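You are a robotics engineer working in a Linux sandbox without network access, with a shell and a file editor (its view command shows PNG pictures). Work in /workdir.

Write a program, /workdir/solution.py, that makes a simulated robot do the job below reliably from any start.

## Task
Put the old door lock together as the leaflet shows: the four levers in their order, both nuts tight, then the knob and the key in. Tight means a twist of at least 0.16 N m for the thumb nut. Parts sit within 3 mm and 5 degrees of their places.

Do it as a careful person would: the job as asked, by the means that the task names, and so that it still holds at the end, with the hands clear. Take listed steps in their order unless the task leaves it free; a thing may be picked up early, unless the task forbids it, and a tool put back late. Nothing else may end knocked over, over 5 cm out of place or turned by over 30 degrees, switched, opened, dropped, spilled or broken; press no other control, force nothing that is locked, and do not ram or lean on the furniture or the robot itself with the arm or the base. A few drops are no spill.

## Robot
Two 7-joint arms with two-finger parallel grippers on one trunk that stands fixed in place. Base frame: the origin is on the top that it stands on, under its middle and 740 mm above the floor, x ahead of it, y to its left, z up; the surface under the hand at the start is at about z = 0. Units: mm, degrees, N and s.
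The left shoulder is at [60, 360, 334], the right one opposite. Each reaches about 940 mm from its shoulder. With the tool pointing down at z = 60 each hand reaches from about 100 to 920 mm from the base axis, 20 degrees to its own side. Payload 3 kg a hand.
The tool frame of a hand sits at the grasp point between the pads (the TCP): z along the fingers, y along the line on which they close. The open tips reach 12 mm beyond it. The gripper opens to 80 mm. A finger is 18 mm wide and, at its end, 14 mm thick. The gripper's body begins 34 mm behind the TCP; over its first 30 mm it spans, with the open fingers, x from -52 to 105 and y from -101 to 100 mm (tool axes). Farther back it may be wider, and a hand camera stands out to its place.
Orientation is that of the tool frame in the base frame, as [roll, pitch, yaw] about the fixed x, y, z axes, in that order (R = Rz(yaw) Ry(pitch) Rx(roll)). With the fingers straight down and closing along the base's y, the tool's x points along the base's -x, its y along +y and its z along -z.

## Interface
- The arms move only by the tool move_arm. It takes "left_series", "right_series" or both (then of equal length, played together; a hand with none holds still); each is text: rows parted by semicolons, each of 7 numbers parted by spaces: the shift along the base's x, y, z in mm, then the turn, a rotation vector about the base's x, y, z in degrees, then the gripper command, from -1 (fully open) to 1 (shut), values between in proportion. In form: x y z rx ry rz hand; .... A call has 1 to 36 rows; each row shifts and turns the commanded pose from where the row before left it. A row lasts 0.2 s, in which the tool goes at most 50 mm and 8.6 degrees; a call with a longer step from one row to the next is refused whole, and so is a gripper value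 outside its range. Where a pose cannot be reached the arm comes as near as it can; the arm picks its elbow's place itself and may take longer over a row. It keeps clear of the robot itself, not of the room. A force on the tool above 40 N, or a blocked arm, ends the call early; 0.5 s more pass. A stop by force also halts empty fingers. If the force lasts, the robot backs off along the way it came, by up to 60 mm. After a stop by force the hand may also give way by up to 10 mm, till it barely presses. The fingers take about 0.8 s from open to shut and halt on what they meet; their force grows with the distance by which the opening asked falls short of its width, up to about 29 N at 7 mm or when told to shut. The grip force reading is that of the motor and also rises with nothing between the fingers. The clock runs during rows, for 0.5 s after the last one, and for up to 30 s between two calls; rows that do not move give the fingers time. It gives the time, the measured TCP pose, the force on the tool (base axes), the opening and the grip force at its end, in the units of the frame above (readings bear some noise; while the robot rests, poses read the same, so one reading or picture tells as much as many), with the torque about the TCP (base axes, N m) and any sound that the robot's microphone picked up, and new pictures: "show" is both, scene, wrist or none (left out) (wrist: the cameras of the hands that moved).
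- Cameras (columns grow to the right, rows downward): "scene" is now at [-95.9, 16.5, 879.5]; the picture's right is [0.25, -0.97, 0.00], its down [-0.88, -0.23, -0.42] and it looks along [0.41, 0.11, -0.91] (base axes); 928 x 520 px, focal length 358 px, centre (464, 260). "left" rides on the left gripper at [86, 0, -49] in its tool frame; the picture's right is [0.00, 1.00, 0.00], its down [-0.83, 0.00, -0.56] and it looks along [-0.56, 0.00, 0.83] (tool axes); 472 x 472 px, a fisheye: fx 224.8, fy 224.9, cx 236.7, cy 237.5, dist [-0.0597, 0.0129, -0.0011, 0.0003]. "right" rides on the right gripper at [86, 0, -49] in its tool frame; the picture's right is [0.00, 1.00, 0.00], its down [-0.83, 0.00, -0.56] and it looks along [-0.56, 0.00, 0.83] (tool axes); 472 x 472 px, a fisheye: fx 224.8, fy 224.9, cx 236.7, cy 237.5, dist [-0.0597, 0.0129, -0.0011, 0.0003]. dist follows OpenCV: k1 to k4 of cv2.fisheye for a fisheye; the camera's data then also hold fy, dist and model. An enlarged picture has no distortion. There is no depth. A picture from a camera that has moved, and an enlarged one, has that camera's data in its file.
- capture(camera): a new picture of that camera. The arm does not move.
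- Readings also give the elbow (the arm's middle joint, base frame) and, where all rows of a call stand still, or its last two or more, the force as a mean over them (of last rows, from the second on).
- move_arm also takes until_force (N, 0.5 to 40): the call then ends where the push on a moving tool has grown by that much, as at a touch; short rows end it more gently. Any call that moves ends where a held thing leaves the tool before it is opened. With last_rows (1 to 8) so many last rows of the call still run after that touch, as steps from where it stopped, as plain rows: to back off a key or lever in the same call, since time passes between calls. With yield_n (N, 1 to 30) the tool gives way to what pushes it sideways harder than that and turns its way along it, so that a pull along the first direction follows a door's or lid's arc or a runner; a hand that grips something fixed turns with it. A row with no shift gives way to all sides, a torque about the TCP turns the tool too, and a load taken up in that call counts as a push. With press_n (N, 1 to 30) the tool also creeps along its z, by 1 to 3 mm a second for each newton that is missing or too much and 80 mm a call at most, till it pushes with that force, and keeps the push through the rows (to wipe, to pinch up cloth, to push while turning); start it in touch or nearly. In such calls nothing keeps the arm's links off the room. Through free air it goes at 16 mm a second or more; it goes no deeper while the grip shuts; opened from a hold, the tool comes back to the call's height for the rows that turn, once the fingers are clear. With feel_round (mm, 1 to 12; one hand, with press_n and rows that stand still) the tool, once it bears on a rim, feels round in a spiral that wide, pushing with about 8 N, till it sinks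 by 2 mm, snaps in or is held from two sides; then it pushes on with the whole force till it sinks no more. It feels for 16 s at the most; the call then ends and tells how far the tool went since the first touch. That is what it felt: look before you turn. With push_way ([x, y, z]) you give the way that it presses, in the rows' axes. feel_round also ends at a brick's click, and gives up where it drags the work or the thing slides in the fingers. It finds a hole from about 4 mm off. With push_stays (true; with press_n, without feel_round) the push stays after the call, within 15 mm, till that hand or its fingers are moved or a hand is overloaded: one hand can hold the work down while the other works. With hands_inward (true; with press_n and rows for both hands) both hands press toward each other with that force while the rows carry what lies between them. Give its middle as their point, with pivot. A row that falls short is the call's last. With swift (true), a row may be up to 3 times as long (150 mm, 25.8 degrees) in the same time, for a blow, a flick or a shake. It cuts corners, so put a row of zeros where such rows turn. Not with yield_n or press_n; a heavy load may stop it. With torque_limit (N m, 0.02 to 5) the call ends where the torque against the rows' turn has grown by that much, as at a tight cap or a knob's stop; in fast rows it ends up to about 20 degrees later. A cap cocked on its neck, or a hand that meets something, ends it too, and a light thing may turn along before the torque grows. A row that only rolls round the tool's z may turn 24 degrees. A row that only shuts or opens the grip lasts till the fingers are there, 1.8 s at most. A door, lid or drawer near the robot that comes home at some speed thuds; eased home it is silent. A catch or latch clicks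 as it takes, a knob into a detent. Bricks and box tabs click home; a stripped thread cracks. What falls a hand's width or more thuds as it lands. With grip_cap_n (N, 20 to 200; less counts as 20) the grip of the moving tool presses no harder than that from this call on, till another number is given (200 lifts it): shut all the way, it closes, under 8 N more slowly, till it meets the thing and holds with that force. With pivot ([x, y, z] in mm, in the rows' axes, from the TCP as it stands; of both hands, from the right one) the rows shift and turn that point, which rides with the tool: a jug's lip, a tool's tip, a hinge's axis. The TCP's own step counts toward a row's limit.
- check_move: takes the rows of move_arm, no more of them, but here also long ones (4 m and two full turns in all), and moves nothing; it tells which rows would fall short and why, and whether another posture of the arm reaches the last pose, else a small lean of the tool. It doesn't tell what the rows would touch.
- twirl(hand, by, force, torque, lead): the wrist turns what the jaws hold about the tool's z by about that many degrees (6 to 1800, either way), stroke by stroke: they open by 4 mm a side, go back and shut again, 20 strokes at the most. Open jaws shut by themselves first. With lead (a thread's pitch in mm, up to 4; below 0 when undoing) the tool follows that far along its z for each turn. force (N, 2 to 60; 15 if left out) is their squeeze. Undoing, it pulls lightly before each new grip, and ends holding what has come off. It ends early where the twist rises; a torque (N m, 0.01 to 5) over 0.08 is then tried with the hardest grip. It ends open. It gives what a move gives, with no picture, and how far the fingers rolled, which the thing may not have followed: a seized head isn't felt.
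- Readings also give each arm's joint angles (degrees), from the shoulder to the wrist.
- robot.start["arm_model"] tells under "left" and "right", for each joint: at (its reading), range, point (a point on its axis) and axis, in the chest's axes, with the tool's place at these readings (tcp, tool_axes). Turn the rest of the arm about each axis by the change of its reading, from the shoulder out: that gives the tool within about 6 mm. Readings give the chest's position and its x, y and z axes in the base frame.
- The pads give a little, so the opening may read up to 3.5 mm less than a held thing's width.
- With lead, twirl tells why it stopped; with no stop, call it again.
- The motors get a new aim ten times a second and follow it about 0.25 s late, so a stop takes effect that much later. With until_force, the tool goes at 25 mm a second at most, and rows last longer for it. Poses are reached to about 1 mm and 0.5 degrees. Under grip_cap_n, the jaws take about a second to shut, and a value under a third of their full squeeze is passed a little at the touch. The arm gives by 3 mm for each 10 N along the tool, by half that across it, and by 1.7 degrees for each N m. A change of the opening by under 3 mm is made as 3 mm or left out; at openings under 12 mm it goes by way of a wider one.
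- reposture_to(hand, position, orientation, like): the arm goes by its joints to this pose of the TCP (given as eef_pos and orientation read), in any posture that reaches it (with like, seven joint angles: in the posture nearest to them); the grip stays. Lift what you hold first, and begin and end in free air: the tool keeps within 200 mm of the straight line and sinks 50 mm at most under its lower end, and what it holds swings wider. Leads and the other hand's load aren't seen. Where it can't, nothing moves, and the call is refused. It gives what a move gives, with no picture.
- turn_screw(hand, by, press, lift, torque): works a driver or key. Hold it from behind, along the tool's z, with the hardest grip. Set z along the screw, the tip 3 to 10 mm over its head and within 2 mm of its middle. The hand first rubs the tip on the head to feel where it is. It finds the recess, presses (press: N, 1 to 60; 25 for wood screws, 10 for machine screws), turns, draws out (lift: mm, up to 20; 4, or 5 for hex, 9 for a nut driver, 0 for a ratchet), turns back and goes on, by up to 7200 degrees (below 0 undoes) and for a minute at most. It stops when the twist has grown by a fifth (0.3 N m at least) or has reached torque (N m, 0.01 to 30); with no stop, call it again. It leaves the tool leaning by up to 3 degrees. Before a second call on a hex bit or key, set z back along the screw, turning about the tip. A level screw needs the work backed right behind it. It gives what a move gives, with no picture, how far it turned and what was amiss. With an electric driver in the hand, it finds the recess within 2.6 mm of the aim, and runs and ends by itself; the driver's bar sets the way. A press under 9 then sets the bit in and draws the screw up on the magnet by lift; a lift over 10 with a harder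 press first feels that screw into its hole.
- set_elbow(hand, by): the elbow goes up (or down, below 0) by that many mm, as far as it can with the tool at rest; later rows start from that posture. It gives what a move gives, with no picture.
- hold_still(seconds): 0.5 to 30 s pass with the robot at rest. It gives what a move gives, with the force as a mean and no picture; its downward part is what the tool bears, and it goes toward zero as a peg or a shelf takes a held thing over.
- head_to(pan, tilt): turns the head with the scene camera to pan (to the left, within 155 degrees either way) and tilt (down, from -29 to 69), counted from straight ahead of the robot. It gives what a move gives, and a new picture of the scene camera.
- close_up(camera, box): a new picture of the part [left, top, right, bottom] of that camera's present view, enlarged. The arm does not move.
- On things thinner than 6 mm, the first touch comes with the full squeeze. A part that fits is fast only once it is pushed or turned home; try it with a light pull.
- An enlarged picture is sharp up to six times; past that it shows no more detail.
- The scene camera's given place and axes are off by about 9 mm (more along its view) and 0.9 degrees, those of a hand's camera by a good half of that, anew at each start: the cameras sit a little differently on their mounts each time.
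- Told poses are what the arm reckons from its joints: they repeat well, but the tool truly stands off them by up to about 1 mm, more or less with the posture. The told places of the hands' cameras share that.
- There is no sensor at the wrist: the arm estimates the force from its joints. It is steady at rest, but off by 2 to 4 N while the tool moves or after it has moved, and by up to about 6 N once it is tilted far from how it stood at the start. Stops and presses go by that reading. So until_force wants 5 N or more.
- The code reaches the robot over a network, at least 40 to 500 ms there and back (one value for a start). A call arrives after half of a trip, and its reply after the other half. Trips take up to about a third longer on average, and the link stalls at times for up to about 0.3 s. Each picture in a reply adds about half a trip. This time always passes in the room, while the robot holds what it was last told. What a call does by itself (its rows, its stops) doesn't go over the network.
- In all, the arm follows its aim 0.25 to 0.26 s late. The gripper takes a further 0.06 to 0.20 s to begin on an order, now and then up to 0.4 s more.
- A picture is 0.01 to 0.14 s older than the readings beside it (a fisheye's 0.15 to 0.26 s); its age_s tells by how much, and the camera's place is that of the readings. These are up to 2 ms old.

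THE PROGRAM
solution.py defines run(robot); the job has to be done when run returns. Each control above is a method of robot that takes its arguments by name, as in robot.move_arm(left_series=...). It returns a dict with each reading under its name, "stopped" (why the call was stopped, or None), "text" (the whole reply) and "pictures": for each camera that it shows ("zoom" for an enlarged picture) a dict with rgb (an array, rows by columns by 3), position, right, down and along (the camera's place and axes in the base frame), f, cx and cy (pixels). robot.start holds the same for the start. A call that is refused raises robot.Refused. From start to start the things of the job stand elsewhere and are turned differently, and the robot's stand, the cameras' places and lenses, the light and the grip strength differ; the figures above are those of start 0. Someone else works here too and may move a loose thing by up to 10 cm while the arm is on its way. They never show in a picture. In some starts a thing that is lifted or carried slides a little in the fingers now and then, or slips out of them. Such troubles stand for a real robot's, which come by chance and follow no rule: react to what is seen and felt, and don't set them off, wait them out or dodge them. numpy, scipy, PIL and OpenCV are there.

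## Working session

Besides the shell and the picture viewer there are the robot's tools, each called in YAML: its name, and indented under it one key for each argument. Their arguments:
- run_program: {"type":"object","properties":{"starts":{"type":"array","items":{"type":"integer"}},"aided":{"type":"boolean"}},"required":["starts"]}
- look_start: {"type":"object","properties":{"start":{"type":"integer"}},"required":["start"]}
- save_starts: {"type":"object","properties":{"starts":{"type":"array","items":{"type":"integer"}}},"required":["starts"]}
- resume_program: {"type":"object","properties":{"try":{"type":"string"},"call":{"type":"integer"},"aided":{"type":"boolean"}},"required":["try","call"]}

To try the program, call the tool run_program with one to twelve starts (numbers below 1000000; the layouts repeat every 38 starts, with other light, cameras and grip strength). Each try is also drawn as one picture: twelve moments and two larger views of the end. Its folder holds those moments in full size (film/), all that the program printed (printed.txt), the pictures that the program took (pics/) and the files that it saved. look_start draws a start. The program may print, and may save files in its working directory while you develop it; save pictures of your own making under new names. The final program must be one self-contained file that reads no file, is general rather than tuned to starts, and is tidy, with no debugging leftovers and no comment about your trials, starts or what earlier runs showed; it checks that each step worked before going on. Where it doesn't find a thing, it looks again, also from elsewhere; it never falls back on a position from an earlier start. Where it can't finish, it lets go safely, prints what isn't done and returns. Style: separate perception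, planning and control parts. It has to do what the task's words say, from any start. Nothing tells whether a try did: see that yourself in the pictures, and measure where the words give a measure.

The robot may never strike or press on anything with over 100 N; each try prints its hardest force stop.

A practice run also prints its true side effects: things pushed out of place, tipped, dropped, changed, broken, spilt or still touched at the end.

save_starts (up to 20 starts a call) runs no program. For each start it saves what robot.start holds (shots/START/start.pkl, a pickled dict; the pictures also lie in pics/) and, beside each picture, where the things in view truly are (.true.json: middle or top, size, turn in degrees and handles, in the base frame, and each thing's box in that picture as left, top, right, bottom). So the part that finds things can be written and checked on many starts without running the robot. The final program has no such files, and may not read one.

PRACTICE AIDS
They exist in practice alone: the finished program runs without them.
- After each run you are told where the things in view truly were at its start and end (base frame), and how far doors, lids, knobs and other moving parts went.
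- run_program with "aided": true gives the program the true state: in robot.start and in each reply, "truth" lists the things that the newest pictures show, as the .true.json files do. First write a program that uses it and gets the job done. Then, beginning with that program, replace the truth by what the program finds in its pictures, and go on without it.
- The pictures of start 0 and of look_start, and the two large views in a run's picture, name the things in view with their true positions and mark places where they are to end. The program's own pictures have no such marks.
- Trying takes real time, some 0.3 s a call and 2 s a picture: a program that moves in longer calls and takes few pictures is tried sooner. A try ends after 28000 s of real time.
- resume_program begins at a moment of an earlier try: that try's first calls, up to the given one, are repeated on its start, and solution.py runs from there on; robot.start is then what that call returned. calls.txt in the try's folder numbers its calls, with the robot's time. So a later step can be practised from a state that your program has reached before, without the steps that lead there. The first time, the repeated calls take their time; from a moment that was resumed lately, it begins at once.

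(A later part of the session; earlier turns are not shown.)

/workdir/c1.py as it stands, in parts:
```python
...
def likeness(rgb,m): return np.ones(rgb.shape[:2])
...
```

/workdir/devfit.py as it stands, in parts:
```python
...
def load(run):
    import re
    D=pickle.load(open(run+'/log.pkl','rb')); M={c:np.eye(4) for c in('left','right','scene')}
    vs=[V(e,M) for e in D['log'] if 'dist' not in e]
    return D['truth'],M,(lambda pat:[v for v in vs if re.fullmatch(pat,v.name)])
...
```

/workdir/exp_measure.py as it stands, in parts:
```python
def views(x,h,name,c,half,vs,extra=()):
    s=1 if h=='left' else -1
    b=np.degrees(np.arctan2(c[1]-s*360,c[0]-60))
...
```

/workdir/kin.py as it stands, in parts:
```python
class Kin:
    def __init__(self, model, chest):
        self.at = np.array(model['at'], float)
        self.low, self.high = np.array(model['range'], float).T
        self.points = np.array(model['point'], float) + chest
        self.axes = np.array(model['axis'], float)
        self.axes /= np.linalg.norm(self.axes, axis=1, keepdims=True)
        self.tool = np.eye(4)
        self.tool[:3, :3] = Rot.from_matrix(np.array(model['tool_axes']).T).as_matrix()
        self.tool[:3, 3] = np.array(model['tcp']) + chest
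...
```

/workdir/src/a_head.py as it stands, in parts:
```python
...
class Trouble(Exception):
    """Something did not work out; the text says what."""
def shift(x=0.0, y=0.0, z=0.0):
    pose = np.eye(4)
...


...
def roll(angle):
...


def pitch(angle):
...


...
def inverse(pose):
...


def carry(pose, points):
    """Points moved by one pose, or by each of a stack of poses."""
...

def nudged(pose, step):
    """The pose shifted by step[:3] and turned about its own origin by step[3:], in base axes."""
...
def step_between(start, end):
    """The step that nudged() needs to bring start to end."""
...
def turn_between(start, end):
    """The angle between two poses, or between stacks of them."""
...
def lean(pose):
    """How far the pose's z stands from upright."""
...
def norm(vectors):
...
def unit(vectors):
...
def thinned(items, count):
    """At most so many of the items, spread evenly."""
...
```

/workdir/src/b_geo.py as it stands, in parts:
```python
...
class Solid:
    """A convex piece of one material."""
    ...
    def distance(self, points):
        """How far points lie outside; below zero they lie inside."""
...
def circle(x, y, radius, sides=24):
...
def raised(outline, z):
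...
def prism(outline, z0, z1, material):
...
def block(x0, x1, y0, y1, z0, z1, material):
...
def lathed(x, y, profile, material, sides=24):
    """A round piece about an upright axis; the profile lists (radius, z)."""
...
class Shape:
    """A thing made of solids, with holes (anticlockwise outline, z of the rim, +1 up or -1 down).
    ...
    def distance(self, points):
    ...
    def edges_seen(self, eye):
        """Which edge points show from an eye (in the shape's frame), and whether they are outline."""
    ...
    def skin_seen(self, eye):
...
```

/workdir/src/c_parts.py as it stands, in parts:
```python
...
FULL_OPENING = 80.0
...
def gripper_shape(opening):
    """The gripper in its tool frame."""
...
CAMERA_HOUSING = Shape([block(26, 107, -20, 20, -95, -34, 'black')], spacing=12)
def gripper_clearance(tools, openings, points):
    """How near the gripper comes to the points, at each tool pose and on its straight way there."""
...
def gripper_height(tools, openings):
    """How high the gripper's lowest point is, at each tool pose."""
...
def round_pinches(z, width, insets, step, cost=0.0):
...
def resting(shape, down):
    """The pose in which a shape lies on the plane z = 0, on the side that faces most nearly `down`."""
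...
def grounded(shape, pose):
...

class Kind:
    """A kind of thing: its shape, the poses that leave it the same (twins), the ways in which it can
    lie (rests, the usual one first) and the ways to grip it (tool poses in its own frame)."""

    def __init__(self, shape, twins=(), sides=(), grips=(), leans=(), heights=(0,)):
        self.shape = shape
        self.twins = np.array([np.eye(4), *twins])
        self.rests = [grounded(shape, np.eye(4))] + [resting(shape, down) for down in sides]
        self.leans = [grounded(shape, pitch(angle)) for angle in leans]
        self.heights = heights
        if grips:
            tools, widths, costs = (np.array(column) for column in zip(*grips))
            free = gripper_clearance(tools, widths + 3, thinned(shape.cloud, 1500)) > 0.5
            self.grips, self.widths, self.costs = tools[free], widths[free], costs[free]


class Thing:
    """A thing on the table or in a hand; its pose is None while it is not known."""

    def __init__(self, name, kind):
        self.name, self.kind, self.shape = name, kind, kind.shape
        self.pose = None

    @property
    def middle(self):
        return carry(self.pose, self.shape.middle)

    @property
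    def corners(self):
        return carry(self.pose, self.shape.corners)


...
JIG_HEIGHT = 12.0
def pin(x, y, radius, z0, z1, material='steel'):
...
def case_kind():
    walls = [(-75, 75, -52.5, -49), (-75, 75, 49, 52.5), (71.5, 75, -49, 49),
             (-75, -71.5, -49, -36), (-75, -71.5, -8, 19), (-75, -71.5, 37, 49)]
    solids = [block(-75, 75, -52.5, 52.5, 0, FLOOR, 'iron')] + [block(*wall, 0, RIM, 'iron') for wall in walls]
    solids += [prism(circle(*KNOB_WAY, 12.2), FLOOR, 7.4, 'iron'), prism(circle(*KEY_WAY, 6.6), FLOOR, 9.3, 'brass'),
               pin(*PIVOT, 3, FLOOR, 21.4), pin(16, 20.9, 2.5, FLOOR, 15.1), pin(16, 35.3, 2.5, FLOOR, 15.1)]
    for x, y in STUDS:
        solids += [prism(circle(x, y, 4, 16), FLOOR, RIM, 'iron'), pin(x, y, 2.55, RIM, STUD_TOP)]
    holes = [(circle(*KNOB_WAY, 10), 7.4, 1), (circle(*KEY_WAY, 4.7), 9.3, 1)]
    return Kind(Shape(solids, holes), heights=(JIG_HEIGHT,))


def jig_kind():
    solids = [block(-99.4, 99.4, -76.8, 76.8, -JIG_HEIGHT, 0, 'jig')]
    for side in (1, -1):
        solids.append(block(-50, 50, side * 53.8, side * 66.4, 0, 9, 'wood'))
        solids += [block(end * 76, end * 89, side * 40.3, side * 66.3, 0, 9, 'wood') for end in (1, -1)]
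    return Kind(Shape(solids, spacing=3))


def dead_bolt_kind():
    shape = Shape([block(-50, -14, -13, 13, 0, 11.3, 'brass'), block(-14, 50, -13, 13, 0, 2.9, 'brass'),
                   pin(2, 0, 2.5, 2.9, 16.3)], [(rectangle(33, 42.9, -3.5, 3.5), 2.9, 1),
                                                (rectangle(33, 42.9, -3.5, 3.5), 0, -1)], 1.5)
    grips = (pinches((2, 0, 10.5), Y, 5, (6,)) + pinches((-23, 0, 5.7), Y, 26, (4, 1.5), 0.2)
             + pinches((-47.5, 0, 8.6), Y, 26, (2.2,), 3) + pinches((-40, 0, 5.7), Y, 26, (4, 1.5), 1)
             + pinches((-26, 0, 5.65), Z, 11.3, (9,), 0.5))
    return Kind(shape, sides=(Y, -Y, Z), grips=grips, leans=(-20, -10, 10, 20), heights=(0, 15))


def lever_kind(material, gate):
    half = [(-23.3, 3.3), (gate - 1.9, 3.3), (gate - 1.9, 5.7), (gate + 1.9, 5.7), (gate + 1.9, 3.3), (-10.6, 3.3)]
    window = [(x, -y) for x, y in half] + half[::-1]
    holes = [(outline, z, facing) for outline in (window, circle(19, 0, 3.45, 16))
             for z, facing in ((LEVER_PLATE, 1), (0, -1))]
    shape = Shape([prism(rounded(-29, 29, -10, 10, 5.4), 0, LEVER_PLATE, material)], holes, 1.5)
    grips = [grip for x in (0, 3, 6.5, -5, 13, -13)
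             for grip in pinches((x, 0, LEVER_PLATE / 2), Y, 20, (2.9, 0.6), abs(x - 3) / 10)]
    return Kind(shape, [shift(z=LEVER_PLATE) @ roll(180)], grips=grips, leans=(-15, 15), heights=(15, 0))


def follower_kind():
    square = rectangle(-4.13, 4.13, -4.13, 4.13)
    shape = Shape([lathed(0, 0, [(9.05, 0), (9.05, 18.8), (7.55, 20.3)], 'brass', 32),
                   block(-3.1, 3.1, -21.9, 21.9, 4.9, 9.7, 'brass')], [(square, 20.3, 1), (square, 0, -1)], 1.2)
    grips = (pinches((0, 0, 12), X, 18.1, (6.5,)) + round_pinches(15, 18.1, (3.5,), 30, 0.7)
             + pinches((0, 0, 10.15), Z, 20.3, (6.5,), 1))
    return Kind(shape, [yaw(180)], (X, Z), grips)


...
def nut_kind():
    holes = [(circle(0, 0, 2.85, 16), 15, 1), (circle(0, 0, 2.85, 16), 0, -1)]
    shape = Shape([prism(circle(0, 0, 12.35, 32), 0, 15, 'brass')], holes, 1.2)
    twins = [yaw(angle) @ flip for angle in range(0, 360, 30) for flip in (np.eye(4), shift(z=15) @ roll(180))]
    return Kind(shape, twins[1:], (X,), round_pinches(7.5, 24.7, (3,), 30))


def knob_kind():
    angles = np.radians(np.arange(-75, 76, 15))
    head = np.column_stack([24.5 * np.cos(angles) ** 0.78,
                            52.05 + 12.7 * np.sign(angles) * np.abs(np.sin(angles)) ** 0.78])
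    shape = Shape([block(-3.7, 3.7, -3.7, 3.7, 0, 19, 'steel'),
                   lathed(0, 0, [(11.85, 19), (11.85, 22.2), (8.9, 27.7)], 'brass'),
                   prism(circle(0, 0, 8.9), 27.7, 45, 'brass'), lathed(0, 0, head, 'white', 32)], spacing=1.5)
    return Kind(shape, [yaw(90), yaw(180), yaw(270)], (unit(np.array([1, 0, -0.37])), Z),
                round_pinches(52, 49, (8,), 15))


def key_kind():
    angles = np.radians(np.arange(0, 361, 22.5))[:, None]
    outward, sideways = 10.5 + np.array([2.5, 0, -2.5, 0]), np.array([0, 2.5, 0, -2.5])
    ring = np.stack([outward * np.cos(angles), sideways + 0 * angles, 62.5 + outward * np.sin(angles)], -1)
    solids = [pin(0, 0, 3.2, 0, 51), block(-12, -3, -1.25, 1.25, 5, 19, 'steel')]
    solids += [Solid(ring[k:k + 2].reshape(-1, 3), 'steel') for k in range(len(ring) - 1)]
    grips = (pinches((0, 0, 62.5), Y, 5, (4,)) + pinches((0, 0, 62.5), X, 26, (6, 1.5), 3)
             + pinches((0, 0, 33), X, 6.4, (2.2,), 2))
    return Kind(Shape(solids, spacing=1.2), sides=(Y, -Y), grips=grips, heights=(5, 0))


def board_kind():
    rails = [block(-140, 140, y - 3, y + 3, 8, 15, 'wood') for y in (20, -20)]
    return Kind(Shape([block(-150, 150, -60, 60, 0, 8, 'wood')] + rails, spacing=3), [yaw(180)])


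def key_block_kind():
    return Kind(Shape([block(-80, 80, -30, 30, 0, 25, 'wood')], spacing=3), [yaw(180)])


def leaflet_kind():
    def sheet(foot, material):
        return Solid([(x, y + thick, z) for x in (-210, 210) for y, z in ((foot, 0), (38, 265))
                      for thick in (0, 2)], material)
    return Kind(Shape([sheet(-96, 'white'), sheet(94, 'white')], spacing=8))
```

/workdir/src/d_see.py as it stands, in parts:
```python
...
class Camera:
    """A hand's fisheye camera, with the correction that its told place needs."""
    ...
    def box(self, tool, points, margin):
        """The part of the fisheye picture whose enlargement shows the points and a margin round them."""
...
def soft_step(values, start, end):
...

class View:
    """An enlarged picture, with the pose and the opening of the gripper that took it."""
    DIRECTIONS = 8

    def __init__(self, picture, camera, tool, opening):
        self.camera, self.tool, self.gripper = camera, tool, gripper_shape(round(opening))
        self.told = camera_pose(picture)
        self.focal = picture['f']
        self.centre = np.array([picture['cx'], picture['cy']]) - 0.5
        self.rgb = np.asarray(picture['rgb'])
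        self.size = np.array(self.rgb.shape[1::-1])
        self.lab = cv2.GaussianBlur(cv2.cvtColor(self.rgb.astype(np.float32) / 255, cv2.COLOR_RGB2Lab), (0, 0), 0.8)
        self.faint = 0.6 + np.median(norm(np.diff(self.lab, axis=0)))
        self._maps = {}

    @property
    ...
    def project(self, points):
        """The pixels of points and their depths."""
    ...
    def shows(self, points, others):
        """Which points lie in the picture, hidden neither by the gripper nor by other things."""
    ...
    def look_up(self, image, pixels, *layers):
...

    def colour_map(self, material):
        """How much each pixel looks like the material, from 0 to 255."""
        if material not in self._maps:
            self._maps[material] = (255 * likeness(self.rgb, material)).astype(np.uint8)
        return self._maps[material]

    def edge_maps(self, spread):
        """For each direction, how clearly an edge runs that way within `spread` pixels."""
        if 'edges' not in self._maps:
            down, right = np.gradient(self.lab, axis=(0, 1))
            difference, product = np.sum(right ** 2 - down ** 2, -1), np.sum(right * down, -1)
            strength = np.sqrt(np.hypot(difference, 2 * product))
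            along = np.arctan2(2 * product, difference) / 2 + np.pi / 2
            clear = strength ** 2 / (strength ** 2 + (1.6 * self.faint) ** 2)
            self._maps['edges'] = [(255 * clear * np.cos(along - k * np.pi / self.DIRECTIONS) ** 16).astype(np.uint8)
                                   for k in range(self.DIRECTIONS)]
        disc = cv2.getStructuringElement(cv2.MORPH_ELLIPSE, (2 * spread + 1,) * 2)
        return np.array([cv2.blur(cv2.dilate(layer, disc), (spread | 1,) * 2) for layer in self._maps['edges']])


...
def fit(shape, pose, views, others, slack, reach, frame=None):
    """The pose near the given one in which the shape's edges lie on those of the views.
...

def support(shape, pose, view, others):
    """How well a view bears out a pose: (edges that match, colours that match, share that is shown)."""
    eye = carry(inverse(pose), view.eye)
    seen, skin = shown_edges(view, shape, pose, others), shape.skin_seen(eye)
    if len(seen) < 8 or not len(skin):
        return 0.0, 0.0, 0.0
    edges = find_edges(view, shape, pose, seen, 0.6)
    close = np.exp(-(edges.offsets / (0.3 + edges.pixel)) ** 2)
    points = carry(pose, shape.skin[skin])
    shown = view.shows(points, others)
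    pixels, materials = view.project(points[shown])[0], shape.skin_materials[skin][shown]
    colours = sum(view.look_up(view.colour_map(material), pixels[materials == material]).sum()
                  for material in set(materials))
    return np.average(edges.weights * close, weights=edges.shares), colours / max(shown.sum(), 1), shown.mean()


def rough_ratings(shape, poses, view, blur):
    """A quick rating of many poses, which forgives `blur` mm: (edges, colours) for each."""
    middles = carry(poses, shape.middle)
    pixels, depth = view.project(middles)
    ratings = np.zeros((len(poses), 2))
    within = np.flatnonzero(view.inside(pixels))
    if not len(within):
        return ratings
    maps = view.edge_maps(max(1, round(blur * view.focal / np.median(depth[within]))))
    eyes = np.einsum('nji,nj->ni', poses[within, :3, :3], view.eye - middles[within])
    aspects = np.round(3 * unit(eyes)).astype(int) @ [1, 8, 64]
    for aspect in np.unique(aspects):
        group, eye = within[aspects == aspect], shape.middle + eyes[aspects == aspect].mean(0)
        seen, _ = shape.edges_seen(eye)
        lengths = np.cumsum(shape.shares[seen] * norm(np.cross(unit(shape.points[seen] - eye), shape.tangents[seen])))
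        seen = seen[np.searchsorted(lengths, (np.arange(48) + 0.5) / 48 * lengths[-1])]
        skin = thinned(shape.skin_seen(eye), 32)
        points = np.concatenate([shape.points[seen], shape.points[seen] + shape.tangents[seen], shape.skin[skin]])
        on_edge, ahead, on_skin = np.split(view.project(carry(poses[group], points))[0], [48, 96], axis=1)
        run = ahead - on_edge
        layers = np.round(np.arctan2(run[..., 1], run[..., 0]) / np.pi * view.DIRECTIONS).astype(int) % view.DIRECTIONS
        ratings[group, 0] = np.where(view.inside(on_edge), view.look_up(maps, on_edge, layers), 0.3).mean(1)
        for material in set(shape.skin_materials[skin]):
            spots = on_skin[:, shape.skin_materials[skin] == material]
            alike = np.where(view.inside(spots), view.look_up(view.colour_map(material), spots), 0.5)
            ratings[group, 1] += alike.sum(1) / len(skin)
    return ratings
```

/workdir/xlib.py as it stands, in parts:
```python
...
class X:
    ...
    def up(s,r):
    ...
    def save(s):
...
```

View /tmp/a.png

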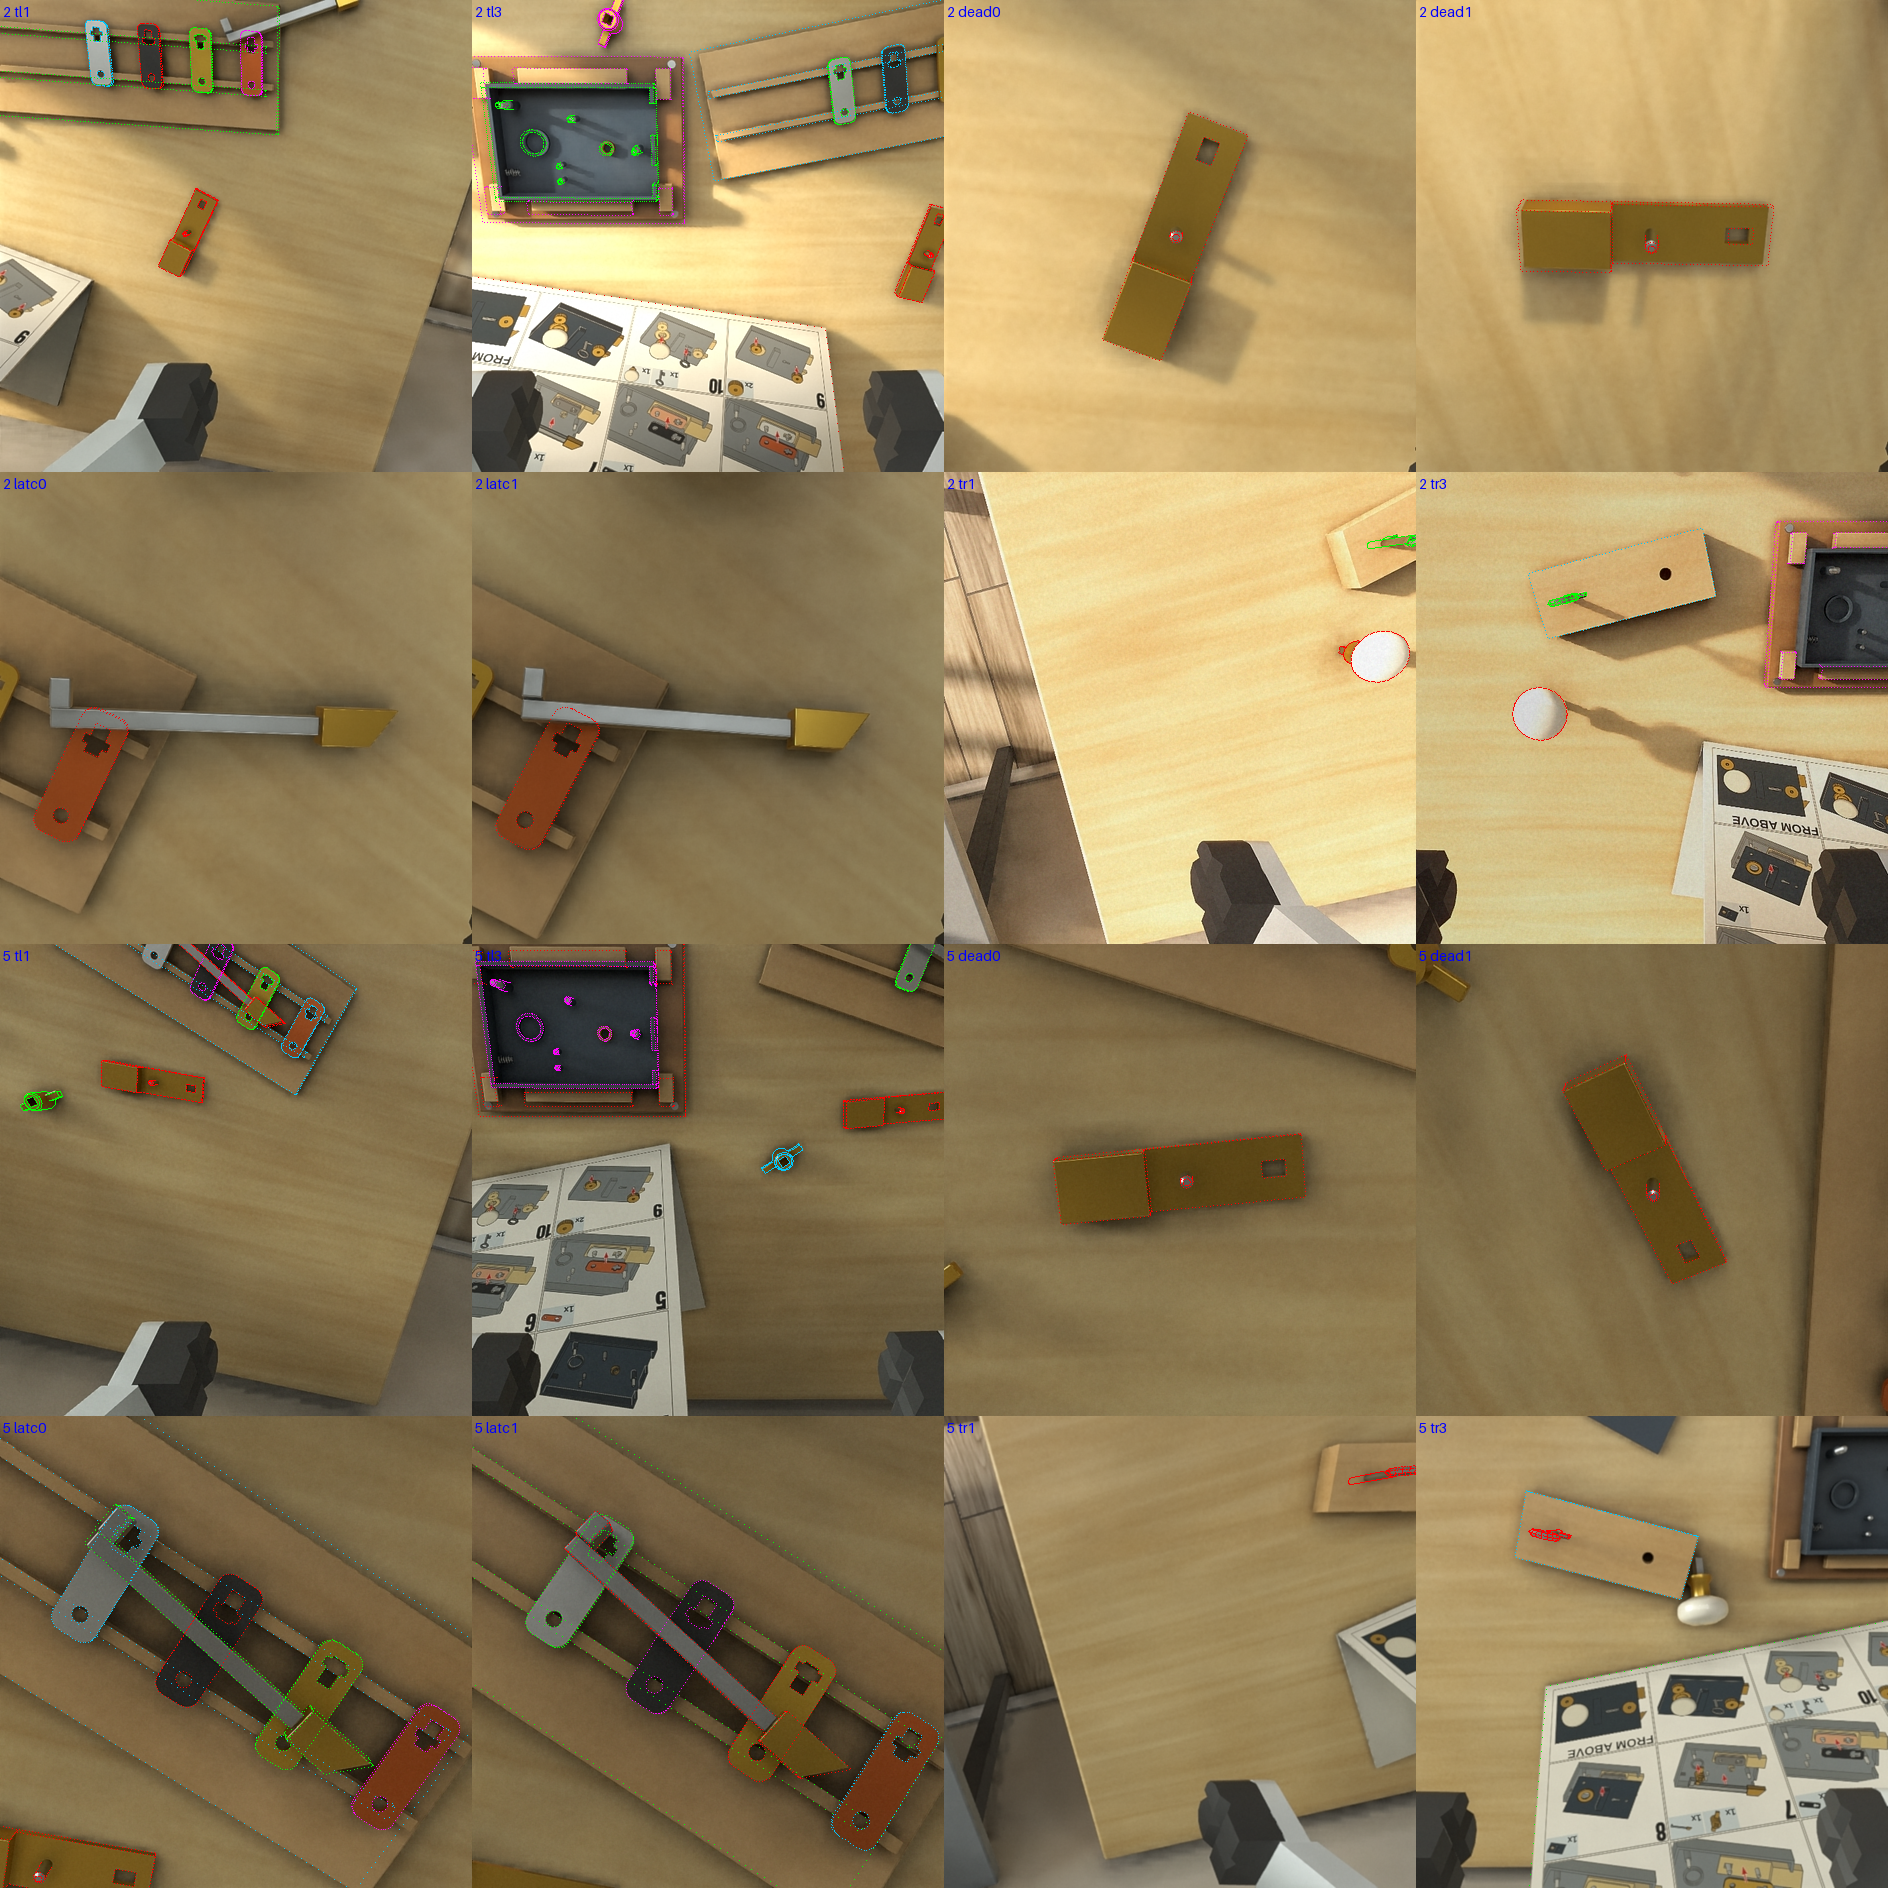

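```bash
cd /workdir; cat > c2.py <<'E'
import pickle,numpy as np
from PIL import Image,ImageDraw
R=pickle.load(open('/tmp/col.pkl','rb'))
m=np.array([r[2] if not(r[1] in('iron door key','white door knob') and r[2]=='steel') else 'mirror' for r in R]); A=np.array([r[3:] for r in R]); nm=np.array([r[1] for r in R]); m[(nm=='leaflet')]='paper'
col=dict(any=(200,200,200),paper=(200,230,255),wood=(0,160,0),jig=(120,60,0),mirror=(255,0,255),brass=(230,170,0),steel=(0,200,200),copper=(255,0,0),black=(0,0,0),iron=(0,0,255),white=(150,100,255))
im=Image.new('RGB',(1800,700),'white'); d=ImageDraw.Draw(im)
rg=A[:,0]-A[:,1]; gb=A[:,1]-A[:,2]; v=A[:,1]-A[:,4]; rg0=A[:,3]-A[:,4]; gb0=A[:,4]-A[:,5]
for k,(x,y,xr,yr) in enumerate([(rg,gb,(-.4,1),(-.4,2.2)),(rg-rg0,gb-gb0,(-.6,.8),(-.9,1.7)),(v,gb,(-2.5,1),(-.4,2.2))]):
    for n,c in col.items():
        for a,b in zip(x[m==n],y[m==n]): d.point((k*600+(a-xr[0])/(xr[1]-xr[0])*590,690-(b-yr[0])/(yr[1]-yr[0])*690),fill=c); d.point((k*600+1+(a-xr[0])/(xr[1]-xr[0])*590,690-(b-yr[0])/(yr[1]-yr[0])*690),fill=c)
    for t in np.arange(-3,3,.2):
        if xr[0]<t<xr[1]: d.text((k*600+(t-xr[0])/(xr[1]-xr[0])*590,688),'%.1f'%t,fill=0)
        if yr[0]<t<yr[1]: d.text((k*600,690-(t-yr[0])/(yr[1]-yr[0])*690),'%.1f'%t,fill=0)
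im.save('/tmp/a.png')
for n in col: print('%-7s'%n,(m==n).sum(),*[np.round(np.percentile(q[m==n],[5,25,50,75,95]),2) for q in(rg,gb,v)])
E
python3 c2.py
```

```text
any     5760 [0.01 0.14 0.18 0.21 0.29] [0.04 0.3  0.36 0.4  0.47] [-0.79 -0.17  0.    0.08  0.21]
paper   600 [-0.06  0.01  0.04  0.07  0.13] [-0.01  0.05  0.09  0.11  0.22] [-0.93 -0.3   0.15  0.27  0.47]
wood    2822 [0.09 0.2  0.22 0.26 0.31] [0.1  0.35 0.38 0.42 0.88] [-0.8  -0.26 -0.07 -0.    0.11]
jig     718 [-0.13 -0.08 -0.04  0.27  0.35] [-0.13 -0.07 -0.03  0.33  0.46] [-1.35 -0.95 -0.76 -0.58 -0.3 ]
mirror  853 [0.03 0.1  0.15 0.2  0.26] [0.04 0.15 0.26 0.34 0.45] [-0.62 -0.46 -0.35 -0.22 -0.06]
brass   5438 [0.2  0.24 0.27 0.31 0.38] [0.57 0.84 0.95 1.04 1.18] [-0.61 -0.44 -0.29 -0.14  0.09]
steel   2550 [-0.01  0.02  0.06  0.09  0.31] [-0.01  0.03  0.07  0.12  0.99] [-0.42 -0.18  0.    0.19  0.41]
copper  1800 [0.54 0.67 0.71 0.74 0.8 ] [0.53 0.66 0.73 0.8  0.87] [-0.81 -0.67 -0.57 -0.45 -0.21]
black   1680 [0.   0.04 0.08 0.11 0.25] [0.   0.05 0.08 0.12 0.34] [-1.09 -0.97 -0.87 -0.75 -0.27]
iron    982 [-0.14 -0.1  -0.07 -0.05  0.01] [-0.13 -0.08 -0.06 -0.04  0.04] [-1.43 -0.92 -0.78 -0.68 -0.52]
white   557 [-0.    0.02  0.04  0.08  0.12] [0.   0.07 0.1  0.13 0.21] [-0.08  0.12  0.21  0.3   0.4 ]
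```

View /tmp/a.png

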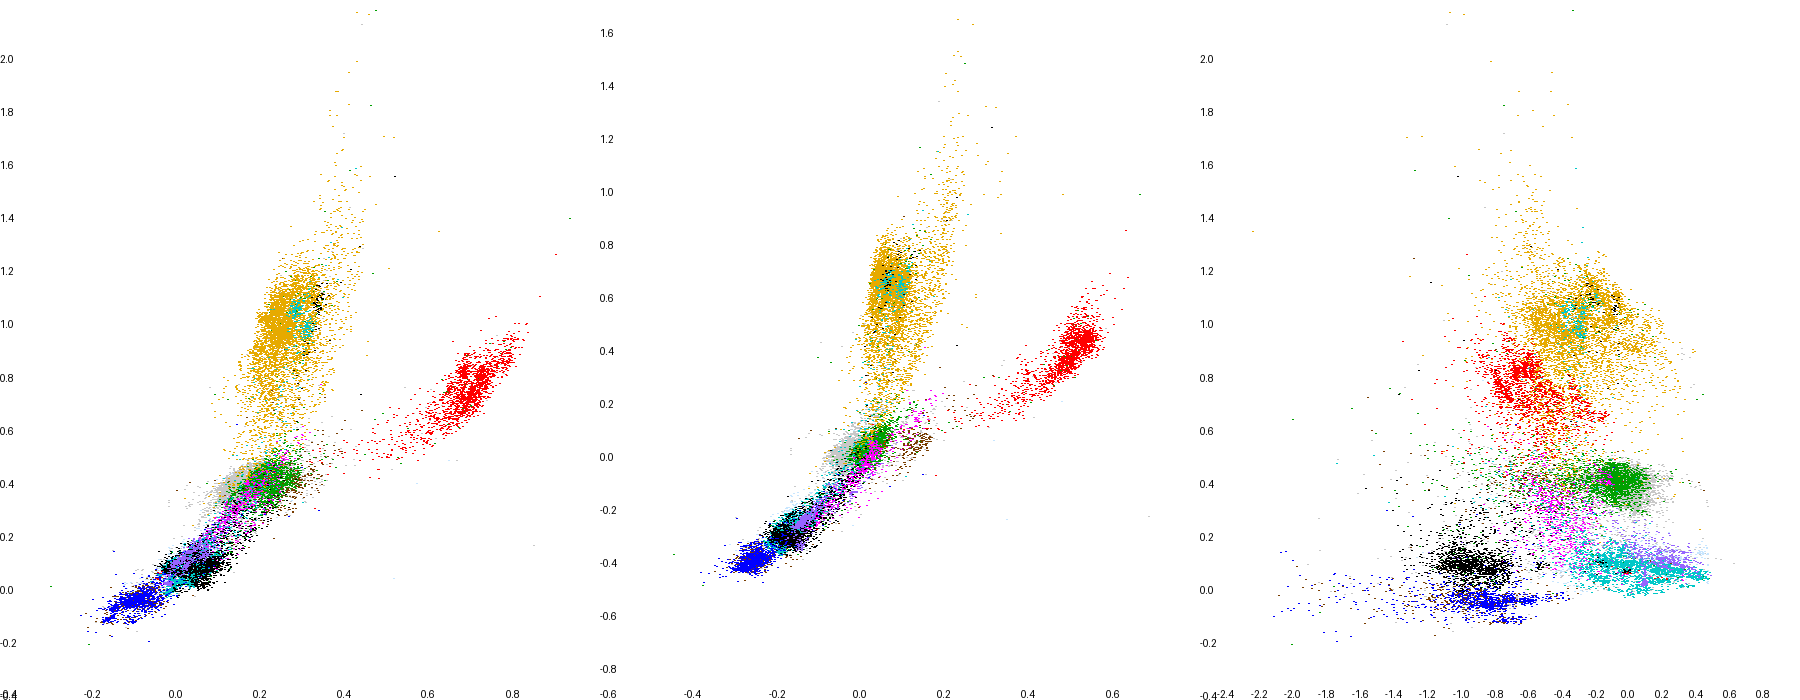

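```bash
cd /workdir; python3 - <<'E'
s=open('src/d_see.py').read()
s=s.replace('''class View:''','''def likeness(rgb):
    """For each material, how much each pixel looks like it, from 0 to 255."""
    red, green, blue = np.moveaxis(np.log(cv2.GaussianBlur(rgb.astype(np.float32), (0, 0), 0.7) + 4), -1, 0)
    yellow = green - blue
    ruddy = red - green - 0.3 * yellow
    grey, golden, copper = 1 - soft_step(yellow, 0.17, 0.3), soft_step(yellow, 0.48, 0.68), soft_step(ruddy, 0.22, 0.35)
    wood = (1 - grey) * (1 - golden) * (1 - copper)
    light = green - np.median(green[wood > 0.5] if np.mean(wood > 0.5) > 0.05 else green)
    maps = {'brass': golden * (1 - copper), 'copper': copper, 'wood': wood, 'paper': grey,
            'steel': grey * soft_step(light, -0.75, -0.45), 'white': grey * soft_step(light, -0.45, -0.15),
            'black': grey * soft_step(light, -0.3, -0.6), 'hole': soft_step(light, -0.6, -1.0),
            'iron': soft_step(yellow, 0.22, 0.08) * soft_step(light, 0.1, -0.2),
            'mirror': np.maximum(grey, 0.6 * wood) * soft_step(light, -1.0, -0.7)}
    return {material: (255 * alike).astype(np.uint8) for material, alike in maps.items()}


class View:''')
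s=s.replace('''        self._maps = {}
''','''        self._spread_edges = {}
''')
s=s.replace('''    def colour_map(self, material):
        """How much each pixel looks like the material, from 0 to 255."""
        if material not in self._maps:
            self._maps[material] = (255 * likeness(self.rgb, material)).astype(np.uint8)
        return self._maps[material]

    def edge_maps(self, spread):
        """For each direction, how clearly an edge runs that way within `spread` pixels."""
        if 'edges' not in self._maps:
            down, right = np.gradient(self.lab, axis=(0, 1))
            difference, product = np.sum(right ** 2 - down ** 2, -1), np.sum(right * down, -1)
            strength = np.sqrt(np.hypot(difference, 2 * product))
            along = np.arctan2(2 * product, difference) / 2 + np.pi / 2
            clear = strength ** 2 / (strength ** 2 + (1.6 * self.faint) ** 2)
            self._maps['edges'] = [(255 * clear * np.cos(along - k * np.pi / self.DIRECTIONS) ** 16).astype(np.uint8)
                                   for k in range(self.DIRECTIONS)]
        disc = cv2.getStructuringElement(cv2.MORPH_ELLIPSE, (2 * spread + 1,) * 2)
        return np.array([cv2.blur(cv2.dilate(layer, disc), (spread | 1,) * 2) for layer in self._maps['edges']])
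''','''    @functools.cached_property
    def colours(self):
        return likeness(self.rgb)

    @functools.cached_property
    def edges(self):
        """For each direction, how clearly an edge runs that way through each pixel."""
        down, right = np.gradient(self.lab, axis=(0, 1))
        difference, product = np.sum(right ** 2 - down ** 2, -1), np.sum(right * down, -1)
        power = np.hypot(difference, 2 * product)
        along = np.arctan2(2 * product, difference) / 2 + np.pi / 2
        clear = 255 * power / (power + (1.6 * self.faint) ** 2)
        return [(clear * np.cos(along - k * np.pi / self.DIRECTIONS) ** 16).astype(np.uint8)
                for k in range(self.DIRECTIONS)]

    def edges_within(self, spread):
        if spread not in self._spread_edges:
            disc = cv2.getStructuringElement(cv2.MORPH_ELLIPSE, (2 * spread + 1,) * 2)
            self._spread_edges[spread] = np.array([cv2.blur(cv2.dilate(layer, disc), (spread | 1,) * 2)
                                                   for layer in self.edges])
        return self._spread_edges[spread]
''')
s=s.replace("view.colour_map(material)","view.colours[material]").replace("view.edge_maps(","view.edges_within(")
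s=s.replace('''    """How well a view bears out a pose: (edges that match, colours that match, share that is shown)."""''','''    """How well a view bears out a pose, from 0 to 1, and which share of the shape it shows."""''')
s=s.replace("        return 0.0, 0.0, 0.0\n","        return 0.0, 0.0\n")
s=s.replace("    return np.average(edges.weights * close, weights=edges.shares), colours / max(shown.sum(), 1), shown.mean()","    return merit(np.average(edges.weights * close, weights=edges.shares), colours / max(shown.sum(), 1)), shown.mean()")
s=s.replace('''def support(''','''def merit(edges, colours):
    return edges * (0.25 + 0.75 * colours)


def support(''')
s=s.replace('''    """A quick rating of many poses, which forgives `blur` mm: (edges, colours) for each."""''','''    """A quick rating of many poses, which forgives `blur` mm."""''')
s=s.replace("""    if not len(within):
        return ratings
""","""    if not len(within):
        return ratings[:, 0]
""")
s=s.replace("""    return ratings


""","""    return merit(*ratings.T)


""")
s=s.replace("""        group, eye = within[aspects == aspect], shape.middle + eyes[aspects == aspect].mean(0)
        seen, _ = shape.edges_seen(eye)
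        lengths = np.cumsum(shape.shares[seen] * norm(np.cross(unit(shape.points[seen] - eye), shape.tangents[seen])))
        seen = seen[np.searchsorted(lengths, (np.arange(48) + 0.5) / 48 * lengths[-1])]
        skin = thinned(shape.skin_seen(eye), 32)
""","""        group = within[aspects == aspect]
        seen, skin = samples_seen(shape, tuple(np.round(eyes[aspects == aspect].mean(0) / grain) * grain))
""")
s=s.replace("""    for aspect in np.unique(aspects):""","""    grain = 2 ** np.round(np.log2(np.median(depth[within]) / 4))
    for aspect in np.unique(aspects):""")
s=s.replace('''def rough_ratings(''','''@functools.lru_cache(maxsize=4096)
def samples_seen(shape, offset):
    """48 edge points and a few points on the faces that show from an eye so far off the shape's middle."""
    eye = shape.middle + offset
    seen, _ = shape.edges_seen(eye)
    lengths = np.cumsum(shape.shares[seen] * norm(np.cross(unit(shape.points[seen] - eye), shape.tangents[seen])))
    return seen[np.searchsorted(lengths, (np.arange(48) + 0.5) / 48 * lengths[-1])], thinned(shape.skin_seen(eye), 32)


def rough_ratings(''')
s+='''def belief(shape, pose, views, others):
    """How well the two best views bear out a pose; one that shows little of it counts less."""
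    supports = [support(shape, pose, view, others) for view in views]
    scores = sorted(score * soft_step(shown, -0.2, 0.6) for score, shown in supports if shown > 0.25)
    return np.mean(scores[-2:]) if scores else 0.0


def sunk_into(shape, pose, others):
    """Whether a shape in this pose would be deep in the table or in other things."""
    points = carry(pose, thinned(shape.skin, 60))
    inside = points[:, 2] < -4
    for thing in others:
        inside |= thing.shape.distance(carry(inverse(thing.pose), points)) < -1
    return inside.mean() > 0.2


def lattice(*axes):
    return np.stack(np.meshgrid(*axes, indexing='ij'), -1).reshape(-1, len(axes))


def variants(pose, frame, steps):
    """The pose after each of some steps (shift and turn) that are given in a frame."""
    moves = np.tile(np.eye(4), (len(steps), 1, 1))
    moves[:, :3, :3] = Rotation.from_rotvec(np.radians(steps[:, 3:])).as_matrix()
    moves[:, :3, 3] = steps[:, :3]
    return frame @ moves @ inverse(frame) @ pose


def distinct(shape, poses, ratings, count, apart):
    """The best rated poses, leaving out those that lie close to a better one."""
    order = np.argsort(-ratings)[:3000]
    marks = carry(poses[order], thinned(shape.corners, 8))
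    chosen, left = [], np.arange(len(order))
    while len(left) and len(chosen) < count:
        chosen.append(order[left[0]])
        left = left[norm(marks[left] - marks[left[0]]).max(1) > apart]
    return chosen


def telling_points(shape, rest):
    """A few points on top of a lying shape whose colours set it off from wood, the most telling first."""
    skin = shape.skin_seen(carry(inverse(rest), 1000 * Z))
    skin = skin[shape.skin_materials[skin] != 'wood']
    if not len(skin):
        return []
    points, materials = carry(rest, shape.skin[skin]), shape.skin_materials[skin]
    main = 'brass' if np.mean(materials == 'brass') > 0.2 else max(set(materials), key=list(materials).count)
    chosen = [np.argmin(norm(points - points[materials == main].mean(0)) + 1000 * (materials != main))]
    middles = 0.85 * points + 0.15 * points.mean(0)
    while len(chosen) < 7:
        chosen.append(norm(points[:, None] - points[chosen]).min(1).argmax())
    chosen[1:] = [norm(points - middles[k]).argmin() for k in chosen[1:]]
    return [(points[k], materials[k]) for k in chosen]


def guesses(kind, view, others, area, rests, step):
    """Poses within an area (x0, x1, y0, y1) in which the view shows the kind's colours."""
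    cells = lattice(np.arange(*area[:2], step), np.arange(*area[2:], step), [0])
    angles = np.linspace(0, kind.period, int(np.radians(kind.period) * kind.shape.radius / step) + 1, endpoint=False)
    turns = np.array([yaw(angle) for angle in angles])
    found, likelihoods = [], []
    for rest in rests:
        rest = shift(z=kind.height) @ rest
        marks = telling_points(kind.shape, rest) or [(carry(rest, kind.shape.middle), 'wood')]
        anchor, material = marks[0]
        pixels = view.project(cells + anchor * Z)[0]
        spots = cells[view.inside(pixels) & (view.look_up(view.colours[material], pixels) > 0.65)]
        spots = spots[view.shows(spots + (anchor[2] + 2) * Z, others)]
        turned = turns if np.allclose(rest[2, 2], 1) else np.concatenate(
            [yaw(angle) @ turns for angle in range(0, 360, kind.period)])
        turned = turned @ shift(*-anchor[:2]) @ rest
        likely = np.zeros((len(spots), len(turned)))
        for point, material in marks:
            pixels = view.project(spots[:, None] + carry(turned @ inverse(rest), point))[0]
            likely += np.where(view.inside(pixels), view.look_up(view.colours[material], pixels), 0.5) / len(marks)
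        spot, turn = np.nonzero(likely > 0.5)
        best = np.argsort(-likely[spot, turn])[:40000]
        poses = turned[turn[best]]
        poses[:, :3, 3] += spots[spot[best]]
        found.append(poses)
        likelihoods.append(likely[spot[best], turn[best]])
    return np.concatenate(found)[np.argsort(-np.concatenate(likelihoods))[:40000]]


def polished(kind, pose, view, views, others, step):
    """A pose guessed in one view, made to fit that view and then all views."""
    shape = kind.shape
    fine = np.linspace(-0.8, 0.8, 5) * step
    poses = variants(pose, shift(*carry(pose, shape.middle)),
                     lattice(fine, fine, [0], [0], [0], np.degrees(fine / shape.radius)))
    pose = poses[rough_ratings(shape, poses, view, step / 3).argmax()]
    if kind.loose:
        sight = unit(view.eye - carry(pose, shape.middle))
        poses = np.array([shift(*sight * by) @ pose for by in np.arange(-20, 36, 1.5) / max(sight[2], 0.5)])
        poses = poses[carry(poses, shape.corners)[..., 2].min(1) > -3]
        pose = poses[sum(rough_ratings(shape, poses, other, step / 3) for other in views).argmax()]
    return fit(shape, pose, views, others, kind.slack, step)


def search(kind, views, others, area, rests, count=5):
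    """The poses that a thing of this kind most likely has, as (belief, pose), the best first."""
    step = np.clip(kind.shape.radius / 13, 2.5, 12)
    poses, ratings, sources = [], [], []
    for view in views:
        guessed = guesses(kind, view, others, area, rests, step)
        rated = rough_ratings(kind.shape, guessed, view, 0.6 * step)
        for k in distinct(kind.shape, guessed, rated, 2 * count, 3 * step):
            if not sunk_into(kind.shape, guessed[k], others):
                poses.append(guessed[k])
                ratings.append(rated[k])
                sources.append(view)
    found = []
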